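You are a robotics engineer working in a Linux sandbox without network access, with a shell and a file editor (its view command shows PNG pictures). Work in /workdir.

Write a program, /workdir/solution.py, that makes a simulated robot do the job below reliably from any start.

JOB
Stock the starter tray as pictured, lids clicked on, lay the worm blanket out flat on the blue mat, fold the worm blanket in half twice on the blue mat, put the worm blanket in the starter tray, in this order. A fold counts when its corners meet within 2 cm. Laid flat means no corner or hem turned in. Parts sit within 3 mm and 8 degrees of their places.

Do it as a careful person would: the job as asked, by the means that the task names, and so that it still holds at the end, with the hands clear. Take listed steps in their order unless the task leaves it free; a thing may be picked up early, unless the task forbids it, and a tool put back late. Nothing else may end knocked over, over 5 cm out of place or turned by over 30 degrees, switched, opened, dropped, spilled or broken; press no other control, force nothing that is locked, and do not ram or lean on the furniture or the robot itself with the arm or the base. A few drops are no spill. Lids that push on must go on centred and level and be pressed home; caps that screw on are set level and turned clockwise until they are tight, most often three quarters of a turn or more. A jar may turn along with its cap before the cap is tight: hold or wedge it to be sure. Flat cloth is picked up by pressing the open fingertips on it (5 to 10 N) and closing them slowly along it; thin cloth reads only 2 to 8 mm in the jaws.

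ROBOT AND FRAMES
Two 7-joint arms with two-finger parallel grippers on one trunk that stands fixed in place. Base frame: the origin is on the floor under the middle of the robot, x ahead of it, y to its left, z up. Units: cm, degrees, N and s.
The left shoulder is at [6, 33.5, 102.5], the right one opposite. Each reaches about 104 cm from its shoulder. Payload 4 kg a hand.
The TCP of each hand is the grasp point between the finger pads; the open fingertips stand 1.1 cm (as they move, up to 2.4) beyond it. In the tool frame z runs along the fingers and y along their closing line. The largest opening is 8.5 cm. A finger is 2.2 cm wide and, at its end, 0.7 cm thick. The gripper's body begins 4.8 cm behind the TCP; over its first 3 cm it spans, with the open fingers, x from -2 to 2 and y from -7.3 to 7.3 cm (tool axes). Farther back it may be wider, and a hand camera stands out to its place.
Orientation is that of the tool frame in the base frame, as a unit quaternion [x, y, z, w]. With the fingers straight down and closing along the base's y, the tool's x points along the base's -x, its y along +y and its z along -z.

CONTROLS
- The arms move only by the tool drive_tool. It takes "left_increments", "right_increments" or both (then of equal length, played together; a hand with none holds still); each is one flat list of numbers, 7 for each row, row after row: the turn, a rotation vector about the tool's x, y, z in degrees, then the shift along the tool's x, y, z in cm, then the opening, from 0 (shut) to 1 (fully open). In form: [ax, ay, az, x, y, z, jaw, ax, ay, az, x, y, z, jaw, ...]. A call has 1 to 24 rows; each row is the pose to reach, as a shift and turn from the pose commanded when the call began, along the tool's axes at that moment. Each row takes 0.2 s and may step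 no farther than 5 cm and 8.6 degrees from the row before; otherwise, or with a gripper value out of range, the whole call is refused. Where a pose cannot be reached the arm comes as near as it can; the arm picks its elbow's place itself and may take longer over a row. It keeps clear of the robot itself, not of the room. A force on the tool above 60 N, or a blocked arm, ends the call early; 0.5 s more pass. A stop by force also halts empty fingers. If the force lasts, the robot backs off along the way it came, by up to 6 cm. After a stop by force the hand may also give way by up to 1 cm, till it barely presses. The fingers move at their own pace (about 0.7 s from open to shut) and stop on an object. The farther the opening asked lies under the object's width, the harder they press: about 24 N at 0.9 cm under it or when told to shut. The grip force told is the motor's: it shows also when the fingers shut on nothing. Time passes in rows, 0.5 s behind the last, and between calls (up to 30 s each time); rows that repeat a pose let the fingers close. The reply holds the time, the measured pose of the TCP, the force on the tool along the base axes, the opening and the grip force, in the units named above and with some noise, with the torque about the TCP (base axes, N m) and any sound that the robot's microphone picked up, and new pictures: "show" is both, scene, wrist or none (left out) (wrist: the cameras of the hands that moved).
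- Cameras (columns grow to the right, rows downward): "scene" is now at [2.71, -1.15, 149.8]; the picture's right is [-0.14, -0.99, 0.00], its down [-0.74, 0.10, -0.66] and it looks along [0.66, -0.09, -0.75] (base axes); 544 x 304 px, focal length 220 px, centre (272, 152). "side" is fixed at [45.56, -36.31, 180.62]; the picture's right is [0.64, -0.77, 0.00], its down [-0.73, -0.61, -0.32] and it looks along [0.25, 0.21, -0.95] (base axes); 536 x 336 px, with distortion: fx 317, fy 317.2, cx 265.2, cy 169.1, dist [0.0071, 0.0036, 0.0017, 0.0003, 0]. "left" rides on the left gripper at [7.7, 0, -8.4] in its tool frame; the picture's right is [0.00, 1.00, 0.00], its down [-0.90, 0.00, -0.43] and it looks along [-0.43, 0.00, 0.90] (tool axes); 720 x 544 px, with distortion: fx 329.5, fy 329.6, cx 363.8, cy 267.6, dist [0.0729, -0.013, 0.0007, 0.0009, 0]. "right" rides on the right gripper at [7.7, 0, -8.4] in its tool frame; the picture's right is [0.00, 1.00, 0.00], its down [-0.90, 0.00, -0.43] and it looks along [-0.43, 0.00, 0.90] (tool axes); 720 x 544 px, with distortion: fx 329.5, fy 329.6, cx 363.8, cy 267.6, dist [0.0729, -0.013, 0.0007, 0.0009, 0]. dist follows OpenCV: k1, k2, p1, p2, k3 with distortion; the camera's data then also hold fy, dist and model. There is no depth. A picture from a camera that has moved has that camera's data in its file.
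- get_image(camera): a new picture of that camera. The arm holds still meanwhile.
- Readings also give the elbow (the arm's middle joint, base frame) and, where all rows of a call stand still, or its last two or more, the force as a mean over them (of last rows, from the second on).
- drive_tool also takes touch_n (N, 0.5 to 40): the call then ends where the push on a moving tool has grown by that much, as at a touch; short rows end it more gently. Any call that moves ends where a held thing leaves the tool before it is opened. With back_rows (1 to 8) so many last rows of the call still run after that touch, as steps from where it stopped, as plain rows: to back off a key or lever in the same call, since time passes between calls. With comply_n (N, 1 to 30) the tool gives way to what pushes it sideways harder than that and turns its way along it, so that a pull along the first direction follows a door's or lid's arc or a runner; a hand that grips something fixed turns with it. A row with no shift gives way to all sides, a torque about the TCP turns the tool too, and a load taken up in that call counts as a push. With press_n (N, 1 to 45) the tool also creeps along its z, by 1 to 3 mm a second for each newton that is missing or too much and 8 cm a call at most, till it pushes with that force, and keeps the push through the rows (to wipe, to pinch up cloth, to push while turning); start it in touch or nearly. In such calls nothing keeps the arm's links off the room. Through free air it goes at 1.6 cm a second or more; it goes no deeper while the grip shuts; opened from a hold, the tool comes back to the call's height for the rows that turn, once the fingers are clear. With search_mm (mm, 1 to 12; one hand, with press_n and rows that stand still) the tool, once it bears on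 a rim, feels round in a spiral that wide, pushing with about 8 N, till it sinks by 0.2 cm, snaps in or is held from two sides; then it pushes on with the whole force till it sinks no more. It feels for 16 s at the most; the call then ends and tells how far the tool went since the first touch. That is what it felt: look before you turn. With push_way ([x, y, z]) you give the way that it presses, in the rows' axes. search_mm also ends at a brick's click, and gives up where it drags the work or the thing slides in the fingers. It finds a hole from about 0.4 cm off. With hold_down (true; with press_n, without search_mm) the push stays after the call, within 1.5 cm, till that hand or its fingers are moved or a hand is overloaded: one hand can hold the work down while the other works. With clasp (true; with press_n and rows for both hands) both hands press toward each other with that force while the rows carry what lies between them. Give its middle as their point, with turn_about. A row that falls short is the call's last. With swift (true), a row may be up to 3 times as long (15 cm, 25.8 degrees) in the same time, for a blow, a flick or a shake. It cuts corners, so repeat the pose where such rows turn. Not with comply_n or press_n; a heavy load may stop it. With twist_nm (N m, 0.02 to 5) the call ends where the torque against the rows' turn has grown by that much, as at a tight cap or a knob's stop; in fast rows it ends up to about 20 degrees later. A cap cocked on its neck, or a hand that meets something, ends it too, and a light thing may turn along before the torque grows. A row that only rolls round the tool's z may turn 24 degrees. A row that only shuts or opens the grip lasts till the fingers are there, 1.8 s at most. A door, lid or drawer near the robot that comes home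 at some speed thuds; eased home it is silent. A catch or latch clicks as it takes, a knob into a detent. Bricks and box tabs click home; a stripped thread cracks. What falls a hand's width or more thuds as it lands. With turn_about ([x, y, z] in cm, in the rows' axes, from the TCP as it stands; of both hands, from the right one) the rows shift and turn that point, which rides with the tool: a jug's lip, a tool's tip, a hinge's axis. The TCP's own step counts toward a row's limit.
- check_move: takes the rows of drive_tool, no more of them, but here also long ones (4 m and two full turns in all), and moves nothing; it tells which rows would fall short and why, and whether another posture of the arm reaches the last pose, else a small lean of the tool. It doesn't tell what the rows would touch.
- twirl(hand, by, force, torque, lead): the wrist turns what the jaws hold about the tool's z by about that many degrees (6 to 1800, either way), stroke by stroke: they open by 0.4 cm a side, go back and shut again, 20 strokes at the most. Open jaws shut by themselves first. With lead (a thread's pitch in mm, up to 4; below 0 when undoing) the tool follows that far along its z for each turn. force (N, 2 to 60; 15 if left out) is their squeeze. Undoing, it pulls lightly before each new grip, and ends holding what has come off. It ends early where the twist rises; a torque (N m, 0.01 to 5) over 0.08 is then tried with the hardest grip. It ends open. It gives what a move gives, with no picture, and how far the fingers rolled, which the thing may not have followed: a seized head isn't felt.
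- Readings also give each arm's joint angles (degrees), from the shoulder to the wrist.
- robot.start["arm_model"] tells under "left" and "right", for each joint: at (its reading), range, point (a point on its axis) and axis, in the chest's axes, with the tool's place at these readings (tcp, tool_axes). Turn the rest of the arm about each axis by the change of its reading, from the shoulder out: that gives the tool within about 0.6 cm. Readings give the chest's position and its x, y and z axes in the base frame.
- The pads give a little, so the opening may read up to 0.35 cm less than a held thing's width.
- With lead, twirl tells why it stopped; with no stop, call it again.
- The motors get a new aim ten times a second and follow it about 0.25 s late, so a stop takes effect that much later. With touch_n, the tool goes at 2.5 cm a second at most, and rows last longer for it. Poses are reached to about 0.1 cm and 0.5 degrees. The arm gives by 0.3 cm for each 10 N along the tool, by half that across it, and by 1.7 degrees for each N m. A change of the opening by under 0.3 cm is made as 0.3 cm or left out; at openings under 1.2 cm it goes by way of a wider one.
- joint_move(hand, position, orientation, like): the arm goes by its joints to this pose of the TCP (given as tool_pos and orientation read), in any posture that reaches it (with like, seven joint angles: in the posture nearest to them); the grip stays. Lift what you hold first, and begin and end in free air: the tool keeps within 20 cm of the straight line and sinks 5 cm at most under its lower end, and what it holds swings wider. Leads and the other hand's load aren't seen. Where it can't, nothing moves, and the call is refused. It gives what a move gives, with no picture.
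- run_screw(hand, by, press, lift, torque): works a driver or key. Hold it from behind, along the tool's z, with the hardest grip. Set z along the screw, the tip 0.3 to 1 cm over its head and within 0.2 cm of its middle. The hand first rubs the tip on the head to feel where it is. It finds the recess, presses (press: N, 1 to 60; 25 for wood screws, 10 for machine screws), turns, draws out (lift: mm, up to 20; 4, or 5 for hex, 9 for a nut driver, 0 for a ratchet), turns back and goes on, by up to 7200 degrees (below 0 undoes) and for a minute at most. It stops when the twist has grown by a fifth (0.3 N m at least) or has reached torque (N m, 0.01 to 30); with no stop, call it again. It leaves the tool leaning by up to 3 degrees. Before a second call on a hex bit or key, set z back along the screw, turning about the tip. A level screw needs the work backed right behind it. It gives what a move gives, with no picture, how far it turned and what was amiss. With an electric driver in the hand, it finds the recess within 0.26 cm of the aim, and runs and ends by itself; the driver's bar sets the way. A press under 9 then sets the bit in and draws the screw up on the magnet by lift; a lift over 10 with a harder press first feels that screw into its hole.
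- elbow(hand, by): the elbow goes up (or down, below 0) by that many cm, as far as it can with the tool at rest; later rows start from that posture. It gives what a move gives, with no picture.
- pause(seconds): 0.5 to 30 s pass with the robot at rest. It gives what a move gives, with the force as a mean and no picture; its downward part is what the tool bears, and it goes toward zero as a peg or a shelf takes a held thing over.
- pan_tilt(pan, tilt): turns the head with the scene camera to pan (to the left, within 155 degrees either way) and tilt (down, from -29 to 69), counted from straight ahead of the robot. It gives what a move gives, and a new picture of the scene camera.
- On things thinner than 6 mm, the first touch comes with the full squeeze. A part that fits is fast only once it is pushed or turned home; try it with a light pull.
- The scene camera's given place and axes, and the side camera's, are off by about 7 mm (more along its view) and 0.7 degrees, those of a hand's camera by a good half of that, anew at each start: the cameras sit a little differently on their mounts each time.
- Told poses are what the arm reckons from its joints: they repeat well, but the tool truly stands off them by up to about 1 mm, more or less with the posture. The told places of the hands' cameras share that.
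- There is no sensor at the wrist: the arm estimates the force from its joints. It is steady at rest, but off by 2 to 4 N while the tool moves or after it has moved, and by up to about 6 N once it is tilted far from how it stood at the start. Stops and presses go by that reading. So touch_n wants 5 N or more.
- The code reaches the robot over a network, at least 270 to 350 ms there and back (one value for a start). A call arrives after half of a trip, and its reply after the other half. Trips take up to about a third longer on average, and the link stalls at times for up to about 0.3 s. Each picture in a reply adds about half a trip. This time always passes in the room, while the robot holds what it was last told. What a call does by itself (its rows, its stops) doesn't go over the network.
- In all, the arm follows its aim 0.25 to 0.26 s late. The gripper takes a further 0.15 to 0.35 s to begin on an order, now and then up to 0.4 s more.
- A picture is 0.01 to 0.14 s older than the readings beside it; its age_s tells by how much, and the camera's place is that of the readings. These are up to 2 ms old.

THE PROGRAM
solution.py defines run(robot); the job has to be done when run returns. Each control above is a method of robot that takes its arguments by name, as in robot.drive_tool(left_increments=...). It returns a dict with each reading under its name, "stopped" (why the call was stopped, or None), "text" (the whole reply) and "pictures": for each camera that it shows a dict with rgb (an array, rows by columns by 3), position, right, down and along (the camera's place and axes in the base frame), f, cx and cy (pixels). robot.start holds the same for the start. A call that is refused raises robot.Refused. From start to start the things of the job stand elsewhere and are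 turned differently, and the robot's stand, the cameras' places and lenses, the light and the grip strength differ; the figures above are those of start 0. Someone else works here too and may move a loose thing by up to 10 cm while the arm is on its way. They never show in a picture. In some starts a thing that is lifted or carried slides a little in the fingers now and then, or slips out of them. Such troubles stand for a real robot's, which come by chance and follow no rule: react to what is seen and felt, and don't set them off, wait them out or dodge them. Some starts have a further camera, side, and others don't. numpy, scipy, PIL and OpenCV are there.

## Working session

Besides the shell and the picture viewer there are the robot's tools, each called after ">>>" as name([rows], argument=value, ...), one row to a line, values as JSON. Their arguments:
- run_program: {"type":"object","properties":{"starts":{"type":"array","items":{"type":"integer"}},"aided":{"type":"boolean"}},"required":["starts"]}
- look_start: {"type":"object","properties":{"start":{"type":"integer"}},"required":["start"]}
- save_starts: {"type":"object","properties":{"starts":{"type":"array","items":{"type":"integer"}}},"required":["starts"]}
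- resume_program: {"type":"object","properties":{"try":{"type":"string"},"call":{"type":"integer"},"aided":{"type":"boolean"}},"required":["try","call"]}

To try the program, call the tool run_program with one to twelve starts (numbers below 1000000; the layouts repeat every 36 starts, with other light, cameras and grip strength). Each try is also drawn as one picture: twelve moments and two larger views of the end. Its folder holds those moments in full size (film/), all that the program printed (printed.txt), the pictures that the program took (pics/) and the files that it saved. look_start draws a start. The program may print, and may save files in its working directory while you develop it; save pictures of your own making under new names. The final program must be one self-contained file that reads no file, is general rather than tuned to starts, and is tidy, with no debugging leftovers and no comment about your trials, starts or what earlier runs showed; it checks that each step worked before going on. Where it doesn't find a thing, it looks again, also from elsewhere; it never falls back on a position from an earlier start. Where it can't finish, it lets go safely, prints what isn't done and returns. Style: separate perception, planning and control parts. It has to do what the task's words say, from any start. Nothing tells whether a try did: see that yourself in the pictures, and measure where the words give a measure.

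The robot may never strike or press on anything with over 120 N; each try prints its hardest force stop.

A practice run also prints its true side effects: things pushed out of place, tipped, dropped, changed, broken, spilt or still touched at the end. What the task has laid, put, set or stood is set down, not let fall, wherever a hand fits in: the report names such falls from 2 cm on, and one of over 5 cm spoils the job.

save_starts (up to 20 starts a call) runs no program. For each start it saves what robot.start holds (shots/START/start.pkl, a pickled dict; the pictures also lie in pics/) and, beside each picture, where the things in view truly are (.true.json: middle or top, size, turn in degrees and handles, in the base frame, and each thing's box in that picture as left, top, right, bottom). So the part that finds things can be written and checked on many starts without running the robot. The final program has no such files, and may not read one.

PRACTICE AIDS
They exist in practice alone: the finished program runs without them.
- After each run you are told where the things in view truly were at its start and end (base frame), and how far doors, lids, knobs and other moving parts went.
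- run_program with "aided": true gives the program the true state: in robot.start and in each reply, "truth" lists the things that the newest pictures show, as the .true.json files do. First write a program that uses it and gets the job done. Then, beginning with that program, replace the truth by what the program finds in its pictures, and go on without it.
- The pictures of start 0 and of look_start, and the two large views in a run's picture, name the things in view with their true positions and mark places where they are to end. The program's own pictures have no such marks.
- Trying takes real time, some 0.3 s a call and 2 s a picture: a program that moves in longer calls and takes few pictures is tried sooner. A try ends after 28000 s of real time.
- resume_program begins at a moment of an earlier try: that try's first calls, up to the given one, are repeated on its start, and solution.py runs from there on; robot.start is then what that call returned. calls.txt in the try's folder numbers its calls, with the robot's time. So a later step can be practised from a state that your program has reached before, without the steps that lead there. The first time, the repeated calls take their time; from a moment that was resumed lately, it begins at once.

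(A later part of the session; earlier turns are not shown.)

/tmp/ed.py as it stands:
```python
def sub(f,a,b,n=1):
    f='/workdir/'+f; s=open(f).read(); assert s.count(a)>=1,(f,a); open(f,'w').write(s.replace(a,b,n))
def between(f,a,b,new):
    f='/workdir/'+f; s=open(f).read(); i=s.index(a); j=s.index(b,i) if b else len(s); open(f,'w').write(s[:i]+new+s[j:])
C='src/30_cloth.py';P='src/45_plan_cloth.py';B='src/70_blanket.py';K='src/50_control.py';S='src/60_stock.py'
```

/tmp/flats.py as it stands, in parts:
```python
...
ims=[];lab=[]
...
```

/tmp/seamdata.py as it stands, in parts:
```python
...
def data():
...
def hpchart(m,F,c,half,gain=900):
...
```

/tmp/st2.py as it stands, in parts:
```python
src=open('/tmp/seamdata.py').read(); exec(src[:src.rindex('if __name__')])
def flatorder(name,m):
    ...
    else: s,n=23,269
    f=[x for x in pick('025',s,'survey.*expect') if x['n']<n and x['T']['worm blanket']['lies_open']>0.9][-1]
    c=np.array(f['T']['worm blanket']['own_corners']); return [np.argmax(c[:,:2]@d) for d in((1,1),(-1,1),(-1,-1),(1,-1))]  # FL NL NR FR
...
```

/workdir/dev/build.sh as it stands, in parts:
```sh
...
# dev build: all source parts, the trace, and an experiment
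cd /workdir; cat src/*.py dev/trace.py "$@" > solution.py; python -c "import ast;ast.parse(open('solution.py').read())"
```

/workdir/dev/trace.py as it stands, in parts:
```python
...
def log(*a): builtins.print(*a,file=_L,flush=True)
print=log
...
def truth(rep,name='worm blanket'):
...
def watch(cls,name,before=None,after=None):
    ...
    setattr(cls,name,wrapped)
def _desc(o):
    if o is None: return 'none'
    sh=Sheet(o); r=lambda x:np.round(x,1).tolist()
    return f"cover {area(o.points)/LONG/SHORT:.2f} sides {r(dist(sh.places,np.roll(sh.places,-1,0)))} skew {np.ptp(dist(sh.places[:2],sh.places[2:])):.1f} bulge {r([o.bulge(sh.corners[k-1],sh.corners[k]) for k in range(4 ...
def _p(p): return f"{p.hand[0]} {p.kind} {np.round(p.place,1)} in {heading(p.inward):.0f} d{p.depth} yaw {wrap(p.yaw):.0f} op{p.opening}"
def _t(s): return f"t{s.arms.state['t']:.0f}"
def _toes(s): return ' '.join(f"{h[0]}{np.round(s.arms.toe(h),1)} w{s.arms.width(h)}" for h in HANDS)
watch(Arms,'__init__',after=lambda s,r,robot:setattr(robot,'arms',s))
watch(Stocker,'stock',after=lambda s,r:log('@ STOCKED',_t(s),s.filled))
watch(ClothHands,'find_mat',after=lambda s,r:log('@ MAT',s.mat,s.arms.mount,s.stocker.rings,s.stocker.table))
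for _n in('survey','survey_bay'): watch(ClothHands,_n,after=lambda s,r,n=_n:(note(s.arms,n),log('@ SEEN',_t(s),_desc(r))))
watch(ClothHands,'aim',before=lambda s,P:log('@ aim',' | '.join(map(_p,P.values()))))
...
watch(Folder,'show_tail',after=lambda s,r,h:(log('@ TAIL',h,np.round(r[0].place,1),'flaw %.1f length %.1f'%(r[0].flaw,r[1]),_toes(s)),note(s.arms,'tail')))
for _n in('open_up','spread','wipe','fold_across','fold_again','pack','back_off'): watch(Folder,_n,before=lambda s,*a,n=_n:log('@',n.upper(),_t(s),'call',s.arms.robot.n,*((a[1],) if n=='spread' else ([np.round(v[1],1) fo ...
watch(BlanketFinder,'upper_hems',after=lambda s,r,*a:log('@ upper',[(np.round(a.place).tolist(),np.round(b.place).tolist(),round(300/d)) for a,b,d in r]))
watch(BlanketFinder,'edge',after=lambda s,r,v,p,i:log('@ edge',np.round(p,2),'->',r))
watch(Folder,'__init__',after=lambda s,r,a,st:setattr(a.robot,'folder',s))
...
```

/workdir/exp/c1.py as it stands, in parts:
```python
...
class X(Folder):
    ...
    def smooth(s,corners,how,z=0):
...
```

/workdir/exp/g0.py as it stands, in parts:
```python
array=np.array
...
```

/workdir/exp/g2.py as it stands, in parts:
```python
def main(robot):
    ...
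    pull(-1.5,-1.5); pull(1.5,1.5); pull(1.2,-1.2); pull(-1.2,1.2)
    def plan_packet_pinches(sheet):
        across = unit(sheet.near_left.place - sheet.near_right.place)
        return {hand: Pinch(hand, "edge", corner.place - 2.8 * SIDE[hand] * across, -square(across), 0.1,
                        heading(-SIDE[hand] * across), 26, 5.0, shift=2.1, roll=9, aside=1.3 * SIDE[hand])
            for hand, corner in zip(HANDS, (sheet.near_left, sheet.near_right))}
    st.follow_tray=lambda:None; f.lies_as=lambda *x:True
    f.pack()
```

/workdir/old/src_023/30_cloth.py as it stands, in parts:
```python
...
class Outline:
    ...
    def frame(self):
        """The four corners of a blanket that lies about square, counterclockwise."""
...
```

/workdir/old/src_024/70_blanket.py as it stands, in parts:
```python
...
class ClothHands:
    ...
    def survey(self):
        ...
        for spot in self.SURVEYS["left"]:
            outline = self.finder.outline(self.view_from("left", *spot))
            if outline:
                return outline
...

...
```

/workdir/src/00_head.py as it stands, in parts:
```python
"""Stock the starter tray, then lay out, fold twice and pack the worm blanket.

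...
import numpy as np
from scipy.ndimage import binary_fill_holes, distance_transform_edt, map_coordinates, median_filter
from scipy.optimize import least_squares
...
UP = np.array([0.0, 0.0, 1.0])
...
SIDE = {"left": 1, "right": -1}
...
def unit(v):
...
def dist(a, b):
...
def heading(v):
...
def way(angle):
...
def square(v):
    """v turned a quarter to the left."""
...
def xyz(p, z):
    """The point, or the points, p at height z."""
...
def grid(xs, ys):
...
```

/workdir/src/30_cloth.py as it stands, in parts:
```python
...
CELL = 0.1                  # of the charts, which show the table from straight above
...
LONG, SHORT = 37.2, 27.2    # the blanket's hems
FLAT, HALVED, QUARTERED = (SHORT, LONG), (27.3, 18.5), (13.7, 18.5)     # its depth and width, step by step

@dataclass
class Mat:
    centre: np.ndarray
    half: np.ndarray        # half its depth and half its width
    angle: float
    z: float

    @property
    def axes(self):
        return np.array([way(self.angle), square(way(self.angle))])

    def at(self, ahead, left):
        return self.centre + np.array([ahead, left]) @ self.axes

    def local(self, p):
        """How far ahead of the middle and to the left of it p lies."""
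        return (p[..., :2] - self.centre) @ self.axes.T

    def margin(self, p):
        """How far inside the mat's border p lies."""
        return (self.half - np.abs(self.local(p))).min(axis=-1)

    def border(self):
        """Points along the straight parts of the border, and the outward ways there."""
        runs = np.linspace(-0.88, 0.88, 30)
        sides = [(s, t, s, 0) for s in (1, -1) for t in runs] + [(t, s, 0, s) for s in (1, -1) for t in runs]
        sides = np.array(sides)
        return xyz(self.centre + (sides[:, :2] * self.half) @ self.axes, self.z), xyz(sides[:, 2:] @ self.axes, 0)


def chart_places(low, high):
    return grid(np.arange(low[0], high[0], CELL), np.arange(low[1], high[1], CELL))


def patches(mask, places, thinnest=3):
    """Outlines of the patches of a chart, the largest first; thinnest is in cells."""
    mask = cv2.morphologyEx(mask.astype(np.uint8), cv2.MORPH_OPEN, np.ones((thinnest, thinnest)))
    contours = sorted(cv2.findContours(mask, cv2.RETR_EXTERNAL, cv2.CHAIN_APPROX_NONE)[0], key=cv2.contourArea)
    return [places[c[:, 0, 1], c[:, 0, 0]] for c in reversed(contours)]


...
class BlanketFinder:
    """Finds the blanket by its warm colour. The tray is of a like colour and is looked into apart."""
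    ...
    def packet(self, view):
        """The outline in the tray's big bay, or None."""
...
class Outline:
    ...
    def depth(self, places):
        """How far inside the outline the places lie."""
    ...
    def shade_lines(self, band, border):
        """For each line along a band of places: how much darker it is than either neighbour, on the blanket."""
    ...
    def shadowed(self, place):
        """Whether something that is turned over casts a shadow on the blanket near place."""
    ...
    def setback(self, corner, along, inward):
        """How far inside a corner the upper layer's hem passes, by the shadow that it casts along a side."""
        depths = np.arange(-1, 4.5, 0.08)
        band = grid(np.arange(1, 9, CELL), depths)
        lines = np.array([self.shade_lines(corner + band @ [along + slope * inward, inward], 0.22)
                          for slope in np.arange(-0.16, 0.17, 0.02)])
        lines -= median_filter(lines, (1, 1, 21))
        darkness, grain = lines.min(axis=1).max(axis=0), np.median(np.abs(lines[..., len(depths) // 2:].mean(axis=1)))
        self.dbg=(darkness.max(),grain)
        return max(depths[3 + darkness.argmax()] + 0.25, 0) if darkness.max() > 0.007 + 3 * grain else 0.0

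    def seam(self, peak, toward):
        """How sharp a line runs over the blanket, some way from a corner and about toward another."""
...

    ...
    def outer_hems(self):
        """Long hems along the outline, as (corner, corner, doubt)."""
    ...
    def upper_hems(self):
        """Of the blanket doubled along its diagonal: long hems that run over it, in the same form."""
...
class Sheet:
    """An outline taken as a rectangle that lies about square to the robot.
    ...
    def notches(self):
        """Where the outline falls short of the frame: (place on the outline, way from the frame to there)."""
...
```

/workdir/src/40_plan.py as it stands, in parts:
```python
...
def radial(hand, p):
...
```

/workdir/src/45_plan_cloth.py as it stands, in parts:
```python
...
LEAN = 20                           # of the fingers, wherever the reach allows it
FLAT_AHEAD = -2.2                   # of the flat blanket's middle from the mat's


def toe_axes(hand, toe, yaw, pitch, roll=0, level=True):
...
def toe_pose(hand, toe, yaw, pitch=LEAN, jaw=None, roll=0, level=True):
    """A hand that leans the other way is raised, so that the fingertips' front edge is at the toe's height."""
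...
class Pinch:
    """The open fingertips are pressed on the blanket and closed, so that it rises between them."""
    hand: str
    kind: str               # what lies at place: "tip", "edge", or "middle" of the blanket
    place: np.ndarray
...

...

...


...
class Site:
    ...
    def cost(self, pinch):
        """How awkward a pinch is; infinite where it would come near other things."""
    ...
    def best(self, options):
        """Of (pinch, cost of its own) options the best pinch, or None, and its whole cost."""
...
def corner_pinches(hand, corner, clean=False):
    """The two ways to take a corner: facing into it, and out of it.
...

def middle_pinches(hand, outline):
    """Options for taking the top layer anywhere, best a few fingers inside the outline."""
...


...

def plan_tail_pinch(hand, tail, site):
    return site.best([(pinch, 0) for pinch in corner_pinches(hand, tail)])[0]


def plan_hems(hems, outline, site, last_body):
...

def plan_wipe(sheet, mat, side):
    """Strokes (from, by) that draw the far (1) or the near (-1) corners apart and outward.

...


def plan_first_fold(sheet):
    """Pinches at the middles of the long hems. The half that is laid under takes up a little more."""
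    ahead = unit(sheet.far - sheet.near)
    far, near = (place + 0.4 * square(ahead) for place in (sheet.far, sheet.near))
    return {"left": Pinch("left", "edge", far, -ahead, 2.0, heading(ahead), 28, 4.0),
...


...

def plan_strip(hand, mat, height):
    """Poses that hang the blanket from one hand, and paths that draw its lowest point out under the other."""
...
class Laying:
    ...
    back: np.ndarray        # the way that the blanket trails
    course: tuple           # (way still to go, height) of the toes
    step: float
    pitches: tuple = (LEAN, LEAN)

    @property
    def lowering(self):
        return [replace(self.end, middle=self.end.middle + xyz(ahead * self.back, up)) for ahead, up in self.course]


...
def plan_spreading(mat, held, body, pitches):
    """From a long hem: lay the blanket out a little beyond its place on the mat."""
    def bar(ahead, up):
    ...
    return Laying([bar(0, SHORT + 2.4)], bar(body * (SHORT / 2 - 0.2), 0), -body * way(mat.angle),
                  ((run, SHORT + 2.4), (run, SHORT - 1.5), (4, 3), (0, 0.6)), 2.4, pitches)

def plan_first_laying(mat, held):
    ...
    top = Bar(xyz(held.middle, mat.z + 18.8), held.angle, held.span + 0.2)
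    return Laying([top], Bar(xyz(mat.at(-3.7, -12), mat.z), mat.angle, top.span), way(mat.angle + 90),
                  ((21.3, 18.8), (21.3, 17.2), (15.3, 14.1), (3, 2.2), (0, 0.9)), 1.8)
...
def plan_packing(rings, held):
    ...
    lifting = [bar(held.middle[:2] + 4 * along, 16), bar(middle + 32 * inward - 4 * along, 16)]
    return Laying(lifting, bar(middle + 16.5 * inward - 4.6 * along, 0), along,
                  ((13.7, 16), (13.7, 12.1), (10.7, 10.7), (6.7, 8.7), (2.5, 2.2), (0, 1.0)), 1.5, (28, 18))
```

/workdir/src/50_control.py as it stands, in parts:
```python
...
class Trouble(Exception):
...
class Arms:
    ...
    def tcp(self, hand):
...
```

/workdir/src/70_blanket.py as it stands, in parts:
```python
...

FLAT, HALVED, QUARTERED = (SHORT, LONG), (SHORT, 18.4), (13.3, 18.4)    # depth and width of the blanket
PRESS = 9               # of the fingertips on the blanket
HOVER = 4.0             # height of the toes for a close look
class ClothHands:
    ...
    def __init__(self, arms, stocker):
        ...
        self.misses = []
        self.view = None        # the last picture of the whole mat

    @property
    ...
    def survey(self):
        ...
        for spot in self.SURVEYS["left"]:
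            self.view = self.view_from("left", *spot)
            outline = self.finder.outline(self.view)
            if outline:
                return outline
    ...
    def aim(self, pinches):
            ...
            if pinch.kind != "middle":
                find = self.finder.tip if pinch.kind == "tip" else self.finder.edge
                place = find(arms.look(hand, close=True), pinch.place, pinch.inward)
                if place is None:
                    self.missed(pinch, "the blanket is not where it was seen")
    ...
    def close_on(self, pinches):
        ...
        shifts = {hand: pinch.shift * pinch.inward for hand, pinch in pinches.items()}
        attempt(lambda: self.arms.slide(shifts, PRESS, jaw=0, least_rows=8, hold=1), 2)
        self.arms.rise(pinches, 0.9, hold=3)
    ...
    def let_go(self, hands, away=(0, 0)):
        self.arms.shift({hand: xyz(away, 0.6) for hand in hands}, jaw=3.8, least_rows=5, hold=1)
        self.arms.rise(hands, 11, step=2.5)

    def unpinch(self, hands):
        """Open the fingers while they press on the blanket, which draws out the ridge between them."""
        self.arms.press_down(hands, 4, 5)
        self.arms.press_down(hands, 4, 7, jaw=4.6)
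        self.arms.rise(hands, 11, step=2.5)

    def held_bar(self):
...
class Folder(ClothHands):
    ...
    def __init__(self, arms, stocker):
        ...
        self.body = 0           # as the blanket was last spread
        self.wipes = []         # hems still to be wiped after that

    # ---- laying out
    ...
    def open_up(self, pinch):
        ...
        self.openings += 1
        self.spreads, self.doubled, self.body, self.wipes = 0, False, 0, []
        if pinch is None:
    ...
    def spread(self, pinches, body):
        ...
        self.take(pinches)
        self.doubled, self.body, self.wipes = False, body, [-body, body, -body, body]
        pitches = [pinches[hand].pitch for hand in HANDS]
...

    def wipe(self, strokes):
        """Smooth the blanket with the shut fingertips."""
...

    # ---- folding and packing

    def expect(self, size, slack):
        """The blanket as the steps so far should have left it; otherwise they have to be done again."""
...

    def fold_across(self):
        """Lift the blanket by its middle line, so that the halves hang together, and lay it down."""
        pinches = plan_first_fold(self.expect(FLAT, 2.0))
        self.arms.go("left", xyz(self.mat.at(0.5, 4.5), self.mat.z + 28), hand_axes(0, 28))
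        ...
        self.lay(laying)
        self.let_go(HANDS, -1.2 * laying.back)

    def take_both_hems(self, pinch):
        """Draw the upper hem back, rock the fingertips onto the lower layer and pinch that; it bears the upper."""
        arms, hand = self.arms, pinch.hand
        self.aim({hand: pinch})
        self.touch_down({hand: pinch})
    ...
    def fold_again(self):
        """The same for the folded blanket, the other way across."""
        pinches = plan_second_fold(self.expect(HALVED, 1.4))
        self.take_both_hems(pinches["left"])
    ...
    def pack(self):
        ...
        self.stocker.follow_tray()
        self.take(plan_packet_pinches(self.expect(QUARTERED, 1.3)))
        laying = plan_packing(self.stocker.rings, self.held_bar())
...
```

```bash
cd /workdir; cat > /tmp/e5.py <<'E'
exec(open('/tmp/ed.py').read())
sub('src/00_head.py',', median_filter','')
between(C,'''        band = grid(np.arange(1, 9, CELL), depths)''','    def seam(','''        band = grid(np.arange(1, 9, CELL), depths)
        bands = [corner + band @ [along + slope * inward, inward] for slope in np.arange(-0.16, 0.17, 0.02)]
        inner = np.array([self.shade_lines(band, 0.6).mean(axis=0) for band in bands])
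        outer = np.array([self.shade_lines(band, 0.22).min(axis=0) for band in bands])
        darkness, grain = np.maximum(inner, outer).max(axis=0), np.median(np.abs(inner[:, len(depths) // 2:]))
        self.dbg=(darkness.max(),grain)
        return max(depths[3 + darkness.argmax()] + 0.25, 0) if darkness.max() > 0.008 + 3 * grain else 0.0

''')
# ---------------- planning
sub(P,'''FLAT_AHEAD = -2.2                   # of the flat blanket's middle from the mat's
''','''FLAT_AHEAD = -2.2                   # of the flat blanket's middle from the mat's
CREASE = {HALVED: 2, QUARTERED: 1}  # the side of the sheet that the last fold has made
''')
sub(P,'''    kind: str               # what lies at place: "tip", "edge", or "middle" of the blanket''','''    kind: str               # what lies at place: "tip", "edge", "corner" or "middle" of the blanket''')
between(P,'def middle_pinches(','def plan_tail_pinch','''def middle_pinches(hand, outline, cost):
    """Options for taking the top layer anywhere, with the cost of each place."""
    return [(Pinch(hand, "middle", place, way(yaw), 0, yaw, LEAN, 5.0), cost(place))
            for place in outline.inside() for yaw in [radial(hand, place)]]


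def plan_first_pinch(outline, site, by_end):
    """An end of a heap is most likely a corner. Layers that cling together part best from inside."""
    ends = [(pinch, 3 * rank + (hand != HANDS[rank])) for rank, end in enumerate(outline.ends())
            for hand in HANDS for pinch in corner_pinches(hand, end)]
    middles = middle_pinches("right", outline, lambda place: abs(outline.depth(place) - 4) + (7 if by_end else -30))
    return site.best(ends + middles)[0]


def plan_unfolding_pinch(hand, sheet, site):
    """The folded blanket has a corner of its own on top at the far left."""
    inside = sheet.corners[0].place + 3.5 * sheet.corners[0].inward
    return site.best(middle_pinches(hand, sheet.outline, lambda place: 2 * dist(place, inside)))[0]


''')
between(P,'def plan_wipe(','def plan_first_fold','''@dataclass
class Stroke:
    """The shut fingertips are pressed on the blanket and moved; its top layer goes with them."""
    place: np.ndarray
    shift: np.ndarray


def plan_wipe(sheet, mat):
    """Strokes that draw the far or the near corners out, a little beyond their places on the mat."""
    ahead = way((mat.angle + sheet.angle) / 2)
    middle = mat.at(FLAT_AHEAD, mat.local(sheet.outline.centre)[1] / 2)
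    signs = np.array([(1, 1), (-1, 1), (-1, -1), (1, -1)])
    axes = np.array([ahead, square(ahead)])
    needs = np.array([SHORT / 2 + 0.9, LONG / 2 + 0.8]) - (sheet.places - middle) @ axes.T * signs
    pair = max((0, 3), (1, 2), key=lambda pair: needs[pair, 0].sum())
    shifts = np.clip(needs, (0.6, 0), (4.5, 4)) * signs @ axes
    return {hand: Stroke(sheet.places[k] + WIPE_DEPTH * sheet.corners[k].inward, shifts[k]) for hand, k in zip(HANDS, pair)}


def plan_unrolling(outline, place, dent):
    """A stroke for a dent in the outline: what is turned over is pushed out, what is turned under rolled out."""
    width, inward = min(np.linalg.norm(dent), 2.5), unit(dent)
    inside = unit(inward + unit(outline.centre - place))
    if outline.shadowed(place):
        return Stroke(place + (width + 0.9) * inside, -(1.5 * width + 1.3) * inward)
    return Stroke(place + (width + UNROLL_DEPTH) * inside, (2 * width + 1.2) * inward)


def plan_gathering(sheet, side):
    """Strokes that draw the far (1) or the near (-1) corners inward, which rolls out whatever lies under them."""
    corners = [sheet.corners[k] for k in ((0, 3) if side > 0 else (1, 2))]
    return {hand: Stroke(corner.place + 3.8 * corner.inward, 4.2 * corner.inward) for hand, corner in zip(HANDS, corners)}


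def plan_dressing(sheet, size):
    """By how much the corners of a fold miss each other at the worst, and the stroke that mends it.

    An upper layer that falls short shows its hem. One that is too long shows in the length from the crease.
    """
    outline, lengths, crease = sheet.outline, sheet.lengths(), CREASE[size]
    out, opening = -sheet.outward[crease], (crease + 2) % 4
    spread = max(lengths[opening] - size[opening % 2], 0)
    sides = {opening: (opening + 3) % 4, (opening + 1) % 4: (opening + 1) % 4}      # beside each open corner
    insets = {k: outline.setback(sheet.frame[k], -out, -sheet.outward[side]) for k, side in sides.items()}
    options = []
    for k, side in sides.items():
        corner, aside = sheet.frame[k], sheet.outward[side]
        short = outline.setback(corner, -aside, -out)
        inset = insets[k] if any(insets.values()) or spread < 1.2 or k == opening else spread
        pull = short * out + min(inset, spread + 0.8) * aside
        options.append((np.linalg.norm(pull),
                        Stroke(corner - (short + 1.1) * out - (inset + 1.1) * aside, pull + 0.1 * unit(pull))))
        long = 2 * (lengths[side] - size[side % 2]) * (short < 0.3)
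        options.append((long - 0.3, Stroke(corner - (lengths[side] - 3) * out - 2.5 * aside, -min(long, 2.5) * out)))
    return max(options, key=lambda option: option[0])


''')
sub(P,'''CREASE =''','''WIPE_DEPTH = 1.35
UNROLL_DEPTH = 1.4
CREASE =''')
sub(P,'place + 0.4 * square(ahead)','place + 0.25 * square(ahead)')
between(P,'def plan_packet_pinches','def plan_strip','''def plan_packet_pinches(sheet):
    """Pinches across the second crease at its two ends; the finger that stands on the packet stays put."""
    across = unit(sheet.frame[1] - sheet.frame[2])
    return {hand: Pinch(hand, "corner", corner, -square(across), 0.5, heading(-SIDE[hand] * across), 26, 3.6,
                        shift=1.5, roll=roll, aside=-SIDE[hand] * inset)
            for hand, corner, roll, inset in zip(HANDS, sheet.frame[1:3], (9, 14), (PACK_INSET, 1.4))}


''')
sub(P,'''CREASE =''','''PACK_INSET = 0.9
TRAIL = 1.0
CREASE =''')
sub(P,'''    course: tuple           # (way still to go, height) of the toes
    step: float
    pitches: tuple = (LEAN, LEAN)
''','''    course: tuple           # (way still to go, height) of the toes
    step: float
    pitches: tuple = (LEAN, LEAN)
    narrowing: float = 0.0  # of the bar on the last stretch
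''')
sub(P,'''        return [replace(self.end, middle=self.end.middle + xyz(ahead * self.back, up)) for ahead, up in self.course]
''','''        bars = [replace(self.end, middle=self.end.middle + xyz(ahead * self.back, up)) for ahead, up in self.course]
        return bars[:-1] + [replace(bars[-1], span=self.end.span - self.narrowing)]
''')
sub(P,'''    """From a long hem: lay the blanket out a little beyond its place on the mat."""''','''    """From a long hem: lay the blanket out. The hands come down moving inward, so that the corners trail."""''')
sub(P,'''                  ((run, SHORT + 2.4), (run, SHORT - 1.5), (4, 3), (0, 0.6)), 2.4, pitches)''','''                  ((run, SHORT + 2.4), (run, SHORT - 1.5), (4, 3.5), (0.5 - TRAIL, 0.7 + 2 * TRAIL), (1.6 * TRAIL, 0.6)), 2.4, pitches, 3.4 * TRAIL)''')
sub(P,'mat.at(-3.7, -12)','mat.at(-2.7, -12)')
sub(P,'16.5 * inward - 4.6 * along','16.5 * inward - 5.8 * along')
# ---------------- job
sub(B,'''FLAT, HALVED, QUARTERED = (SHORT, LONG), (SHORT, 18.4), (13.3, 18.4)    # depth and width of the blanket
''','')
sub(B,'''        self.view = None        # the last picture of the whole mat
''','')
sub(B,'''            self.view = self.view_from("left", *spot)
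            outline = self.finder.outline(self.view)
''','''            outline = self.finder.outline(self.view_from("left", *spot))
''')
sub(B,'''                find = self.finder.tip if pinch.kind == "tip" else self.finder.edge
                place = find(arms.look(hand, close=True), pinch.place, pinch.inward)
''','''                sideways = [np.sign(pinch.aside) * square(pinch.inward)] * (pinch.kind == "corner")
                find = {"tip": self.finder.tip, "edge": self.finder.edge, "corner": self.finder.corner}[pinch.kind]
                place = find(arms.look(hand, close=True), pinch.place, pinch.inward, *sideways)
''')
sub(B,"jaw=0, least_rows=8, hold=1), 2)","jaw=0, least_rows=8, hold=3), 2)")
sub(B,'''jaw=3.8, least_rows=5, hold=1)
        self.arms.rise(hands, 11, step=2.5)''','''jaw=3.4, least_rows=5, hold=1)
        self.arms.rise(hands, 11, step=2.5)''')
sub(B,'''        self.arms.press_down(hands, 4, 5)
        self.arms.press_down(hands, 4, 7, jaw=4.6)
        self.arms.rise(hands, 11, step=2.5)
''','''        self.arms.press_down(hands, PRESS - 1, 7)
        self.arms.press_down(hands, PRESS - 2, 8, jaw=4.6)
        self.arms.rise(hands, 11, step=2.5)

    def stroke(self, strokes):
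        arms = self.arms
        arms.rest(*(hand for hand in HANDS if hand not in strokes))
        arms.move({hand: [toe_pose(hand, xyz(stroke.place, self.mat.z + up), radial(hand, stroke.place), 15, 0)
                          for up in (13, 3.2, 1.5)] for hand, stroke in strokes.items()}, hold=1)
        arms.press_down(strokes, PRESS - 1, 8)
        arms.slide({hand: stroke.shift for hand, stroke in strokes.items()}, PRESS - 2, step=0.45, hold=1)
        arms.move({hand: [(arms.tcp(hand) + up * UP, None, None) for up in (1.5, 11)] for hand in strokes}, step=3)

    def nearer_hand(self, place):
        return "left" if self.mat.local(place)[1] > -4 else "right"
''')
sub(B,'''        self.wipes = []         # hems still to be wiped after that
''','''        self.strokes = 0        # since then
        self.wiped = None       # the slack before the last stroke, if that was a wipe
        self.effort = 0         # smoothing strokes in all
''')
sub(B,"self.spreads, self.doubled, self.body, self.wipes = 0, False, 0, []","self.spreads, self.doubled, self.body, self.effort = 0, False, 0, 0")
sub(B,"self.doubled, self.body, self.wipes = False, body, [-body, body, -body, body]","self.doubled, self.body, self.strokes, self.slacks = False, body, 0, []")
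sub(B,"        self.wiped = None       # the slack before the last stroke, if that was a wipe\n","        self.slacks = []        # before each wipe in the present series\n")
between(B,'    def wipe(self, strokes):','    # ---- folding and packing','''    def smooth(self, sheet, tolerance):
        """Wipe the slack out of the blanket while that helps; then mend what is turned in."""
        slack = sheet.slack(FLAT) + 30 * max(0.985 - sheet.outline.cover, 0)
        place, dent = max(sheet.notches(), key=lambda notch: np.linalg.norm(notch[1]))
        dented = np.linalg.norm(dent) > 0.8 * tolerance
        stalled = len(self.slacks) > 1 and slack > self.slacks[-2] - 0.4
        self.strokes, self.effort = self.strokes + 1, self.effort + 1
        if self.slacks and dented and (stalled or slack < tolerance):
            self.slacks = []
            self.stroke({self.nearer_hand(place): plan_unrolling(sheet.outline, place, dent)})
        elif stalled:
            self.slacks, self.body = [], -self.body
            self.stroke(plan_gathering(sheet, -self.body))
        else:
            self.slacks.append(slack)
            self.stroke(plan_wipe(sheet, self.mat))

    def on_mat(self, sheet):
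        return abs(sheet.angle) < 15 and self.mat.margin(sheet.places).min() > 0

    def choose_hem(self, outline):
        """The best way to take a long hem that the arms can reach, or None."""
        hems = outline.outer_hems() if outline.cover > np.interp(self.spreads, (1, 4, 6), (0.6, 0.8, 0.97)) else []
        if self.doubled and self.spreads < 2 and not hems:
            hems = outline.upper_hems()
        plans = plan_hems(hems, outline, self.site, self.body)[:3]
        return next((plan for plan in plans if self.arms.can_move(self.approach(plan[0]))), None)

    def lay_flat(self):
        """Open the blanket up, spread it and smooth it, each as often as it takes."""
        while self.openings < 12:
            outline = self.survey()
            if outline is None:
                self.open_up(self.pinch_in_tray())
                continue
            sheet, tolerance = Sheet(outline), np.interp(self.effort, (6, 24), (0.75, 1.4))
            misfit = sheet.misfit(FLAT)
            if misfit < tolerance and outline.cover > 1 - 0.03 * tolerance and self.on_mat(sheet):
                return
            if self.body and self.strokes < 10 and misfit < (3.5 if self.spreads < 2 else 6.5):
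                self.smooth(sheet, tolerance)
                continue
            hem = self.choose_hem(outline) if self.spreads < 8 else None
            if hem:
                self.spread(*hem)
            elif min(sheet.misfit(HALVED), sheet.misfit(QUARTERED)) < 3.5 and not self.doubled:
                self.open_up(plan_unfolding_pinch("left", sheet, self.site))
            else:
                self.open_up(plan_first_pinch(outline, self.site, self.openings % 3 < 2))
        raise Trouble("the blanket would not lie flat")

    def pinch_in_tray(self):
        outline = self.survey_bay()
        if outline is None:
            raise Trouble("the blanket was not found")
        return plan_unfolding_pinch("right", Sheet(outline), self.site)

''')
between(B,'    def expect(self','    def fold_across','''    def expect(self, outline, size, slack):
        """The blanket as the steps so far should have left it; otherwise they have to be done again."""
        if outline is None or Sheet(outline).misfit(size) > slack:
            self.begin_anew("the blanket does not lie as it should")
        return Sheet(outline)

    def begin_anew(self, why):
        self.done, self.body = 0, 0
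        raise Trouble(why)

    def dress(self, survey, size, tolerance):
        """Draw the upper layer of a fold onto the lower one till their corners meet. Returns the sheet."""
        for strokes in range(7):
            sheet = self.expect(survey(), size, 4.5)
            gap, stroke = plan_dressing(sheet, size)
            if gap < np.interp(strokes, (2, 6), (tolerance, 1.7)):
                return self.expect(sheet.outline, size, 2.5)
            self.stroke({self.nearer_hand(stroke.place): stroke})
        self.begin_anew("the corners of the fold would not meet")

''')
sub(B,"self.expect(FLAT, 2.0)","self.expect(self.survey(), FLAT, 1.8)")
sub(B,"self.expect(HALVED, 1.4)","self.dress(self.survey, HALVED, 0.7)")
sub(B,"self.expect(QUARTERED, 1.3)","self.dress(self.survey, QUARTERED, 1.1)")
sub(B,'''        self.let_go(HANDS, -1.2 * laying.back)
        outline = self.survey_bay()
        if outline is None or Sheet(outline).misfit(*QUARTERED) > 2.2:
            self.done = 0
            raise Trouble("the blanket does not lie well in the tray")
''','''        self.let_go(HANDS, -0.8 * laying.back)
        self.dress(self.survey_bay, QUARTERED, 1.2)
''')
sub(B,'''        pinches = plan_first_fold(self.expect(self.survey(), FLAT, 1.8))
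''','''        pinches = plan_first_fold(self.expect(self.survey(), FLAT, 1.8))
''')
# ---------------- trace
T='dev/trace.py'
between(T,'def _desc(o):','def _p(p)','''def _desc(o):
    if o is None: return 'none'
    sh=Sheet(o); r=lambda x:np.round(x,1).tolist(); b=truth(_R[0].truth) if _R else None; t=''
    if b and o.cover>0.7:
        c=np.array(b['own_corners']); c=c[dist(c[:,None,:2],sh.frame).argmin(0)]; t=f" true {r(dist(c[:,:2],sh.frame))} tin {r(o.depth(c[:,:2]))} z {r(c[:,2]-74.3)}"
    return f"cover {o.cover:.3f} len {r(sh.lengths())} skew {np.ptp(dist(sh.frame[:2],sh.frame[2:])):.1f} gap {r([np.linalg.norm(n[1]) for n in sh.notches()])} mis {r([sh.misfit(z) for z in (FLAT,HALVED,QUARTERED)])} at {r(o.centre)} {sh.angle:.0f}"+t
_R=[]
''')
sub(T,"watch(Arms,'__init__',after=lambda s,r,robot:setattr(robot,'arms',s))","watch(Arms,'__init__',after=lambda s,r,robot:(setattr(robot,'arms',s),_R.append(robot)))")
between(T,"for _n in('open_up'","watch(BlanketFinder,'edge'","""for _n in('open_up','spread','fold_across','fold_again','pack','back_off'): watch(Folder,_n,before=lambda s,*a,n=_n:log('@',n.upper(),_t(s),'call',s.arms.robot.n,*((a[1],) if n=='spread' else ())))
_kind=['']
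def _named(n):
    f=globals()[n]
    def g(*a):
        r=f(*a); _kind[0]=n[5:]
        if n=='plan_unrolling': _kind[0]+='_over' if a[0].shadowed(a[1]) else '_under'
        if n=='plan_dressing': log('@ gap %.2f'%r[0],np.round(r[1].shift,1))
        return r
    globals()[n]=g
for _n in('plan_wipe','plan_unrolling','plan_gathering','plan_dressing'): _named(_n)
watch(ClothHands,'stroke',before=lambda s,S:log('@ STROKE',_t(s),'call',s.arms.robot.n,_kind[0],' '.join(f'{h[0]}{np.round(k.place,1)}by{np.round(k.shift,1)}' for h,k in S.items())))
watch(Outline,'setback',after=lambda s,r,*a:log('@ setback %.1f (%.0f/%.1f)'%(r,1000*s.dbg[0],1000*s.dbg[1])))
watch(Outline,'upper_hems',after=lambda s,r,*a:log('@ upper',[(np.round(a.place).tolist(),np.round(b.place).tolist(),round(300/d)) for a,b,d in r]))
""")
E
python /tmp/e5.py; python /tmp/st2.py | grep -v '^2[789]#4 '| cut -c1-11,38- | head -22
cat > /tmp/dresstest.py <<'E'
src=open('/tmp/seamdata.py').read(); exec(src[:src.rindex('if __name__')])
D=data(); ims=[];lab=[]
for r,s in(('025',12),('026',23),('027',23),('028',23),('029',23)):
    mat,rings=scene('025',s); F=BlanketFinder(mat,rings)
    for m in pick(r,s,'survey_bay'): D.append((f"{r}bay#{m['n']}",m,F))
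for name,m,F in D:
    b=m['T']['worm blanket']
    if 0.35<b['lies_open']<=0.495 or name in('27#4','28#4','29#4','26#4','26#44','27#31'): continue
    o=F.packet(view(m)) if 'bay' in name else F.outline(view(m))
    if o is None: print(name,'none'); continue
    sh=Sheet(o); size=HALVED if b['lies_open']>0.4 else QUARTERED; t=time.time(); g,k=plan_dressing(sh,size)
    im,px=hpchart(m,F,o.centre,np.array((16,12)),600); cv2.polylines(im,[np.array([px(q) for q in sh.frame])],True,(255,200,0),1)
    if g>0.7: cv2.arrowedLine(im,px(k.place),px(k.place+k.shift),(0,255,255),2)
    ims.append(im[:320,:240]); lab.append(f'{name} g{g:.1f} m{sh.misfit(size):.1f}')
print(time.time()-t); cv2.imwrite('v/a.png',mont(ims,8,1.0,lab))
E
python /tmp/dresstest.py
```

```text
25/12#254  FAR true [-0.8  0.6] 0.0(7/1.4) 0.4(69/2.4) NEAR true [-0.2  0.1] 0.0(7/1.7) 0.0(7/2.1)
25/12#283  setback far [1.5 0.  0.1 0.9] left [-0.4 -0.   0.3  0.2] FL 0.6(21/1.7) 0.3(25/1.5) FR 0.0(8/2.1) 0.0(7/1.8)
25/12#487  FAR true [ 2.2 -2.4] 2.8(51/2.9) 0.0(11/2.3) NEAR true [-0.4  1.4] 0.4(27/2.0) 1.8(23/2.0)
25/13#309  FAR true [ 1.5 -0.4] 2.3(33/1.1) 0.0(6/1.3) NEAR true [-0.1  1.5] 0.0(9/1.7) 1.3(21/1.2)
25/14#557  FAR true [ 0.9 -1.7] 0.9(28/1.7) 0.0(6/1.7) NEAR true [-0.   0.9] 0.0(5/1.5) 1.0(24/2.1)
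25/15#302  FAR true [ 0.9 -1.6] 0.8(24/1.6) 0.0(5/1.7) NEAR true [-0.8  1.6] 0.0(7/1.6) 1.3(31/1.6)
25/15#531  FAR true [ 2.1 -1.7] 1.6(32/1.2) 0.0(6/1.3) NEAR true [-0.9  1.8] 0.0(6/1.8) 1.9(19/1.6)
25/16#359  FAR true [-0.4 -0.3] 0.0(5/1.2) 0.0(5/1.0) NEAR true [0.9 0.6] 0.0(6/1.4) 0.0(6/1.4)
25/16#505  FAR true [2.5 0.6] 2.6(33/2.8) 0.0(5/1.3) NEAR true [ 2.4 -0.4] 2.8(21/3.0) 0.0(5/1.4)
25/17#585  FAR true [1.2 3.3] 1.5(34/2.5) 2.1(29/2.9) NEAR true [ 2.1 -1.7] 3.2(19/3.0) 0.0(6/1.5)
25/18#361  FAR true [ 0.3 -0.9] 0.0(5/1.1) 0.0(6/1.6) NEAR true [0.2 1.1] 0.0(6/1.5) 0.7(25/1.4)
25/18#488  FAR true [-0.2 -2.9] 2.4(45/1.5) 0.0(10/1.6) NEAR true [-0.1  2.6] 0.0(5/1.1) 2.4(20/1.6)
25/20#327  FAR true [-0.7  2.4] 0.0(5/1.1) 2.2(41/1.8) NEAR true [ 3.  -1.8] 2.5(32/2.1) 0.0(5/1.0)
25/21#288  FAR true [1.4 0.8] 1.6(69/1.5) 1.0(27/1.1) NEAR true [ 2.5 -0.9] 2.5(47/2.1) 0.0(6/1.4)
25/22#418  FAR true [ 1.8 -0.2] 2.3(30/2.3) 0.0(9/1.9) NEAR true [1.4 0.1] 2.8(30/3.0) 0.0(8/2.1)
25/22#446  setback far [0.8 0.5 0.4 2.7] left [ 3.   0.7 -0.2  1.4] FL 2.7(26/3.4) 0.8(27/2.1) FR 0.0(16/2.8) 1.3(36/2.5)
25/23#272  FAR true [-0.4  0.1] 0.0(6/1.4) 0.0(6/1.4) NEAR true [-0.1 -0.3] 0.0(6/1.2) 0.0(7/1.4)
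25/23#300  setback far [ 2.1  2.  -0.2  1. ] left [ 0.8 -0.1  1.6  1.1] FL 1.3(37/1.2) 1.1(35/1.7) FR 1.2(44/1.5) 0.0(6/1.1)
25/23#443  FAR true [ 3.3 -0.1] 2.8(31/2.8) 0.0(5/1.3) NEAR true [ 0.5 -0. ] 2.8(31/2.9) 0.0(8/1.3)
26#4       FAR true [-0.4  0.1] 0.0(6/1.5) 0.0(7/1.4) NEAR true [-0.1 -0.3] 0.0(6/1.6) 0.0(6/1.6)
26#12      FAR true [-0.2  1. ] 0.0(8/1.4) 0.8(31/1.3) NEAR true [ 1.9 -1.2] 1.8(29/1.5) 0.0(6/1.3)
26#22      FAR true [-0.4  0.8] 0.0(6/1.6) 0.5(32/1.4) NEAR true [ 0.4 -0.9] 0.0(5/1.4) 0.0(5/1.3)
0.28322482109069824
```

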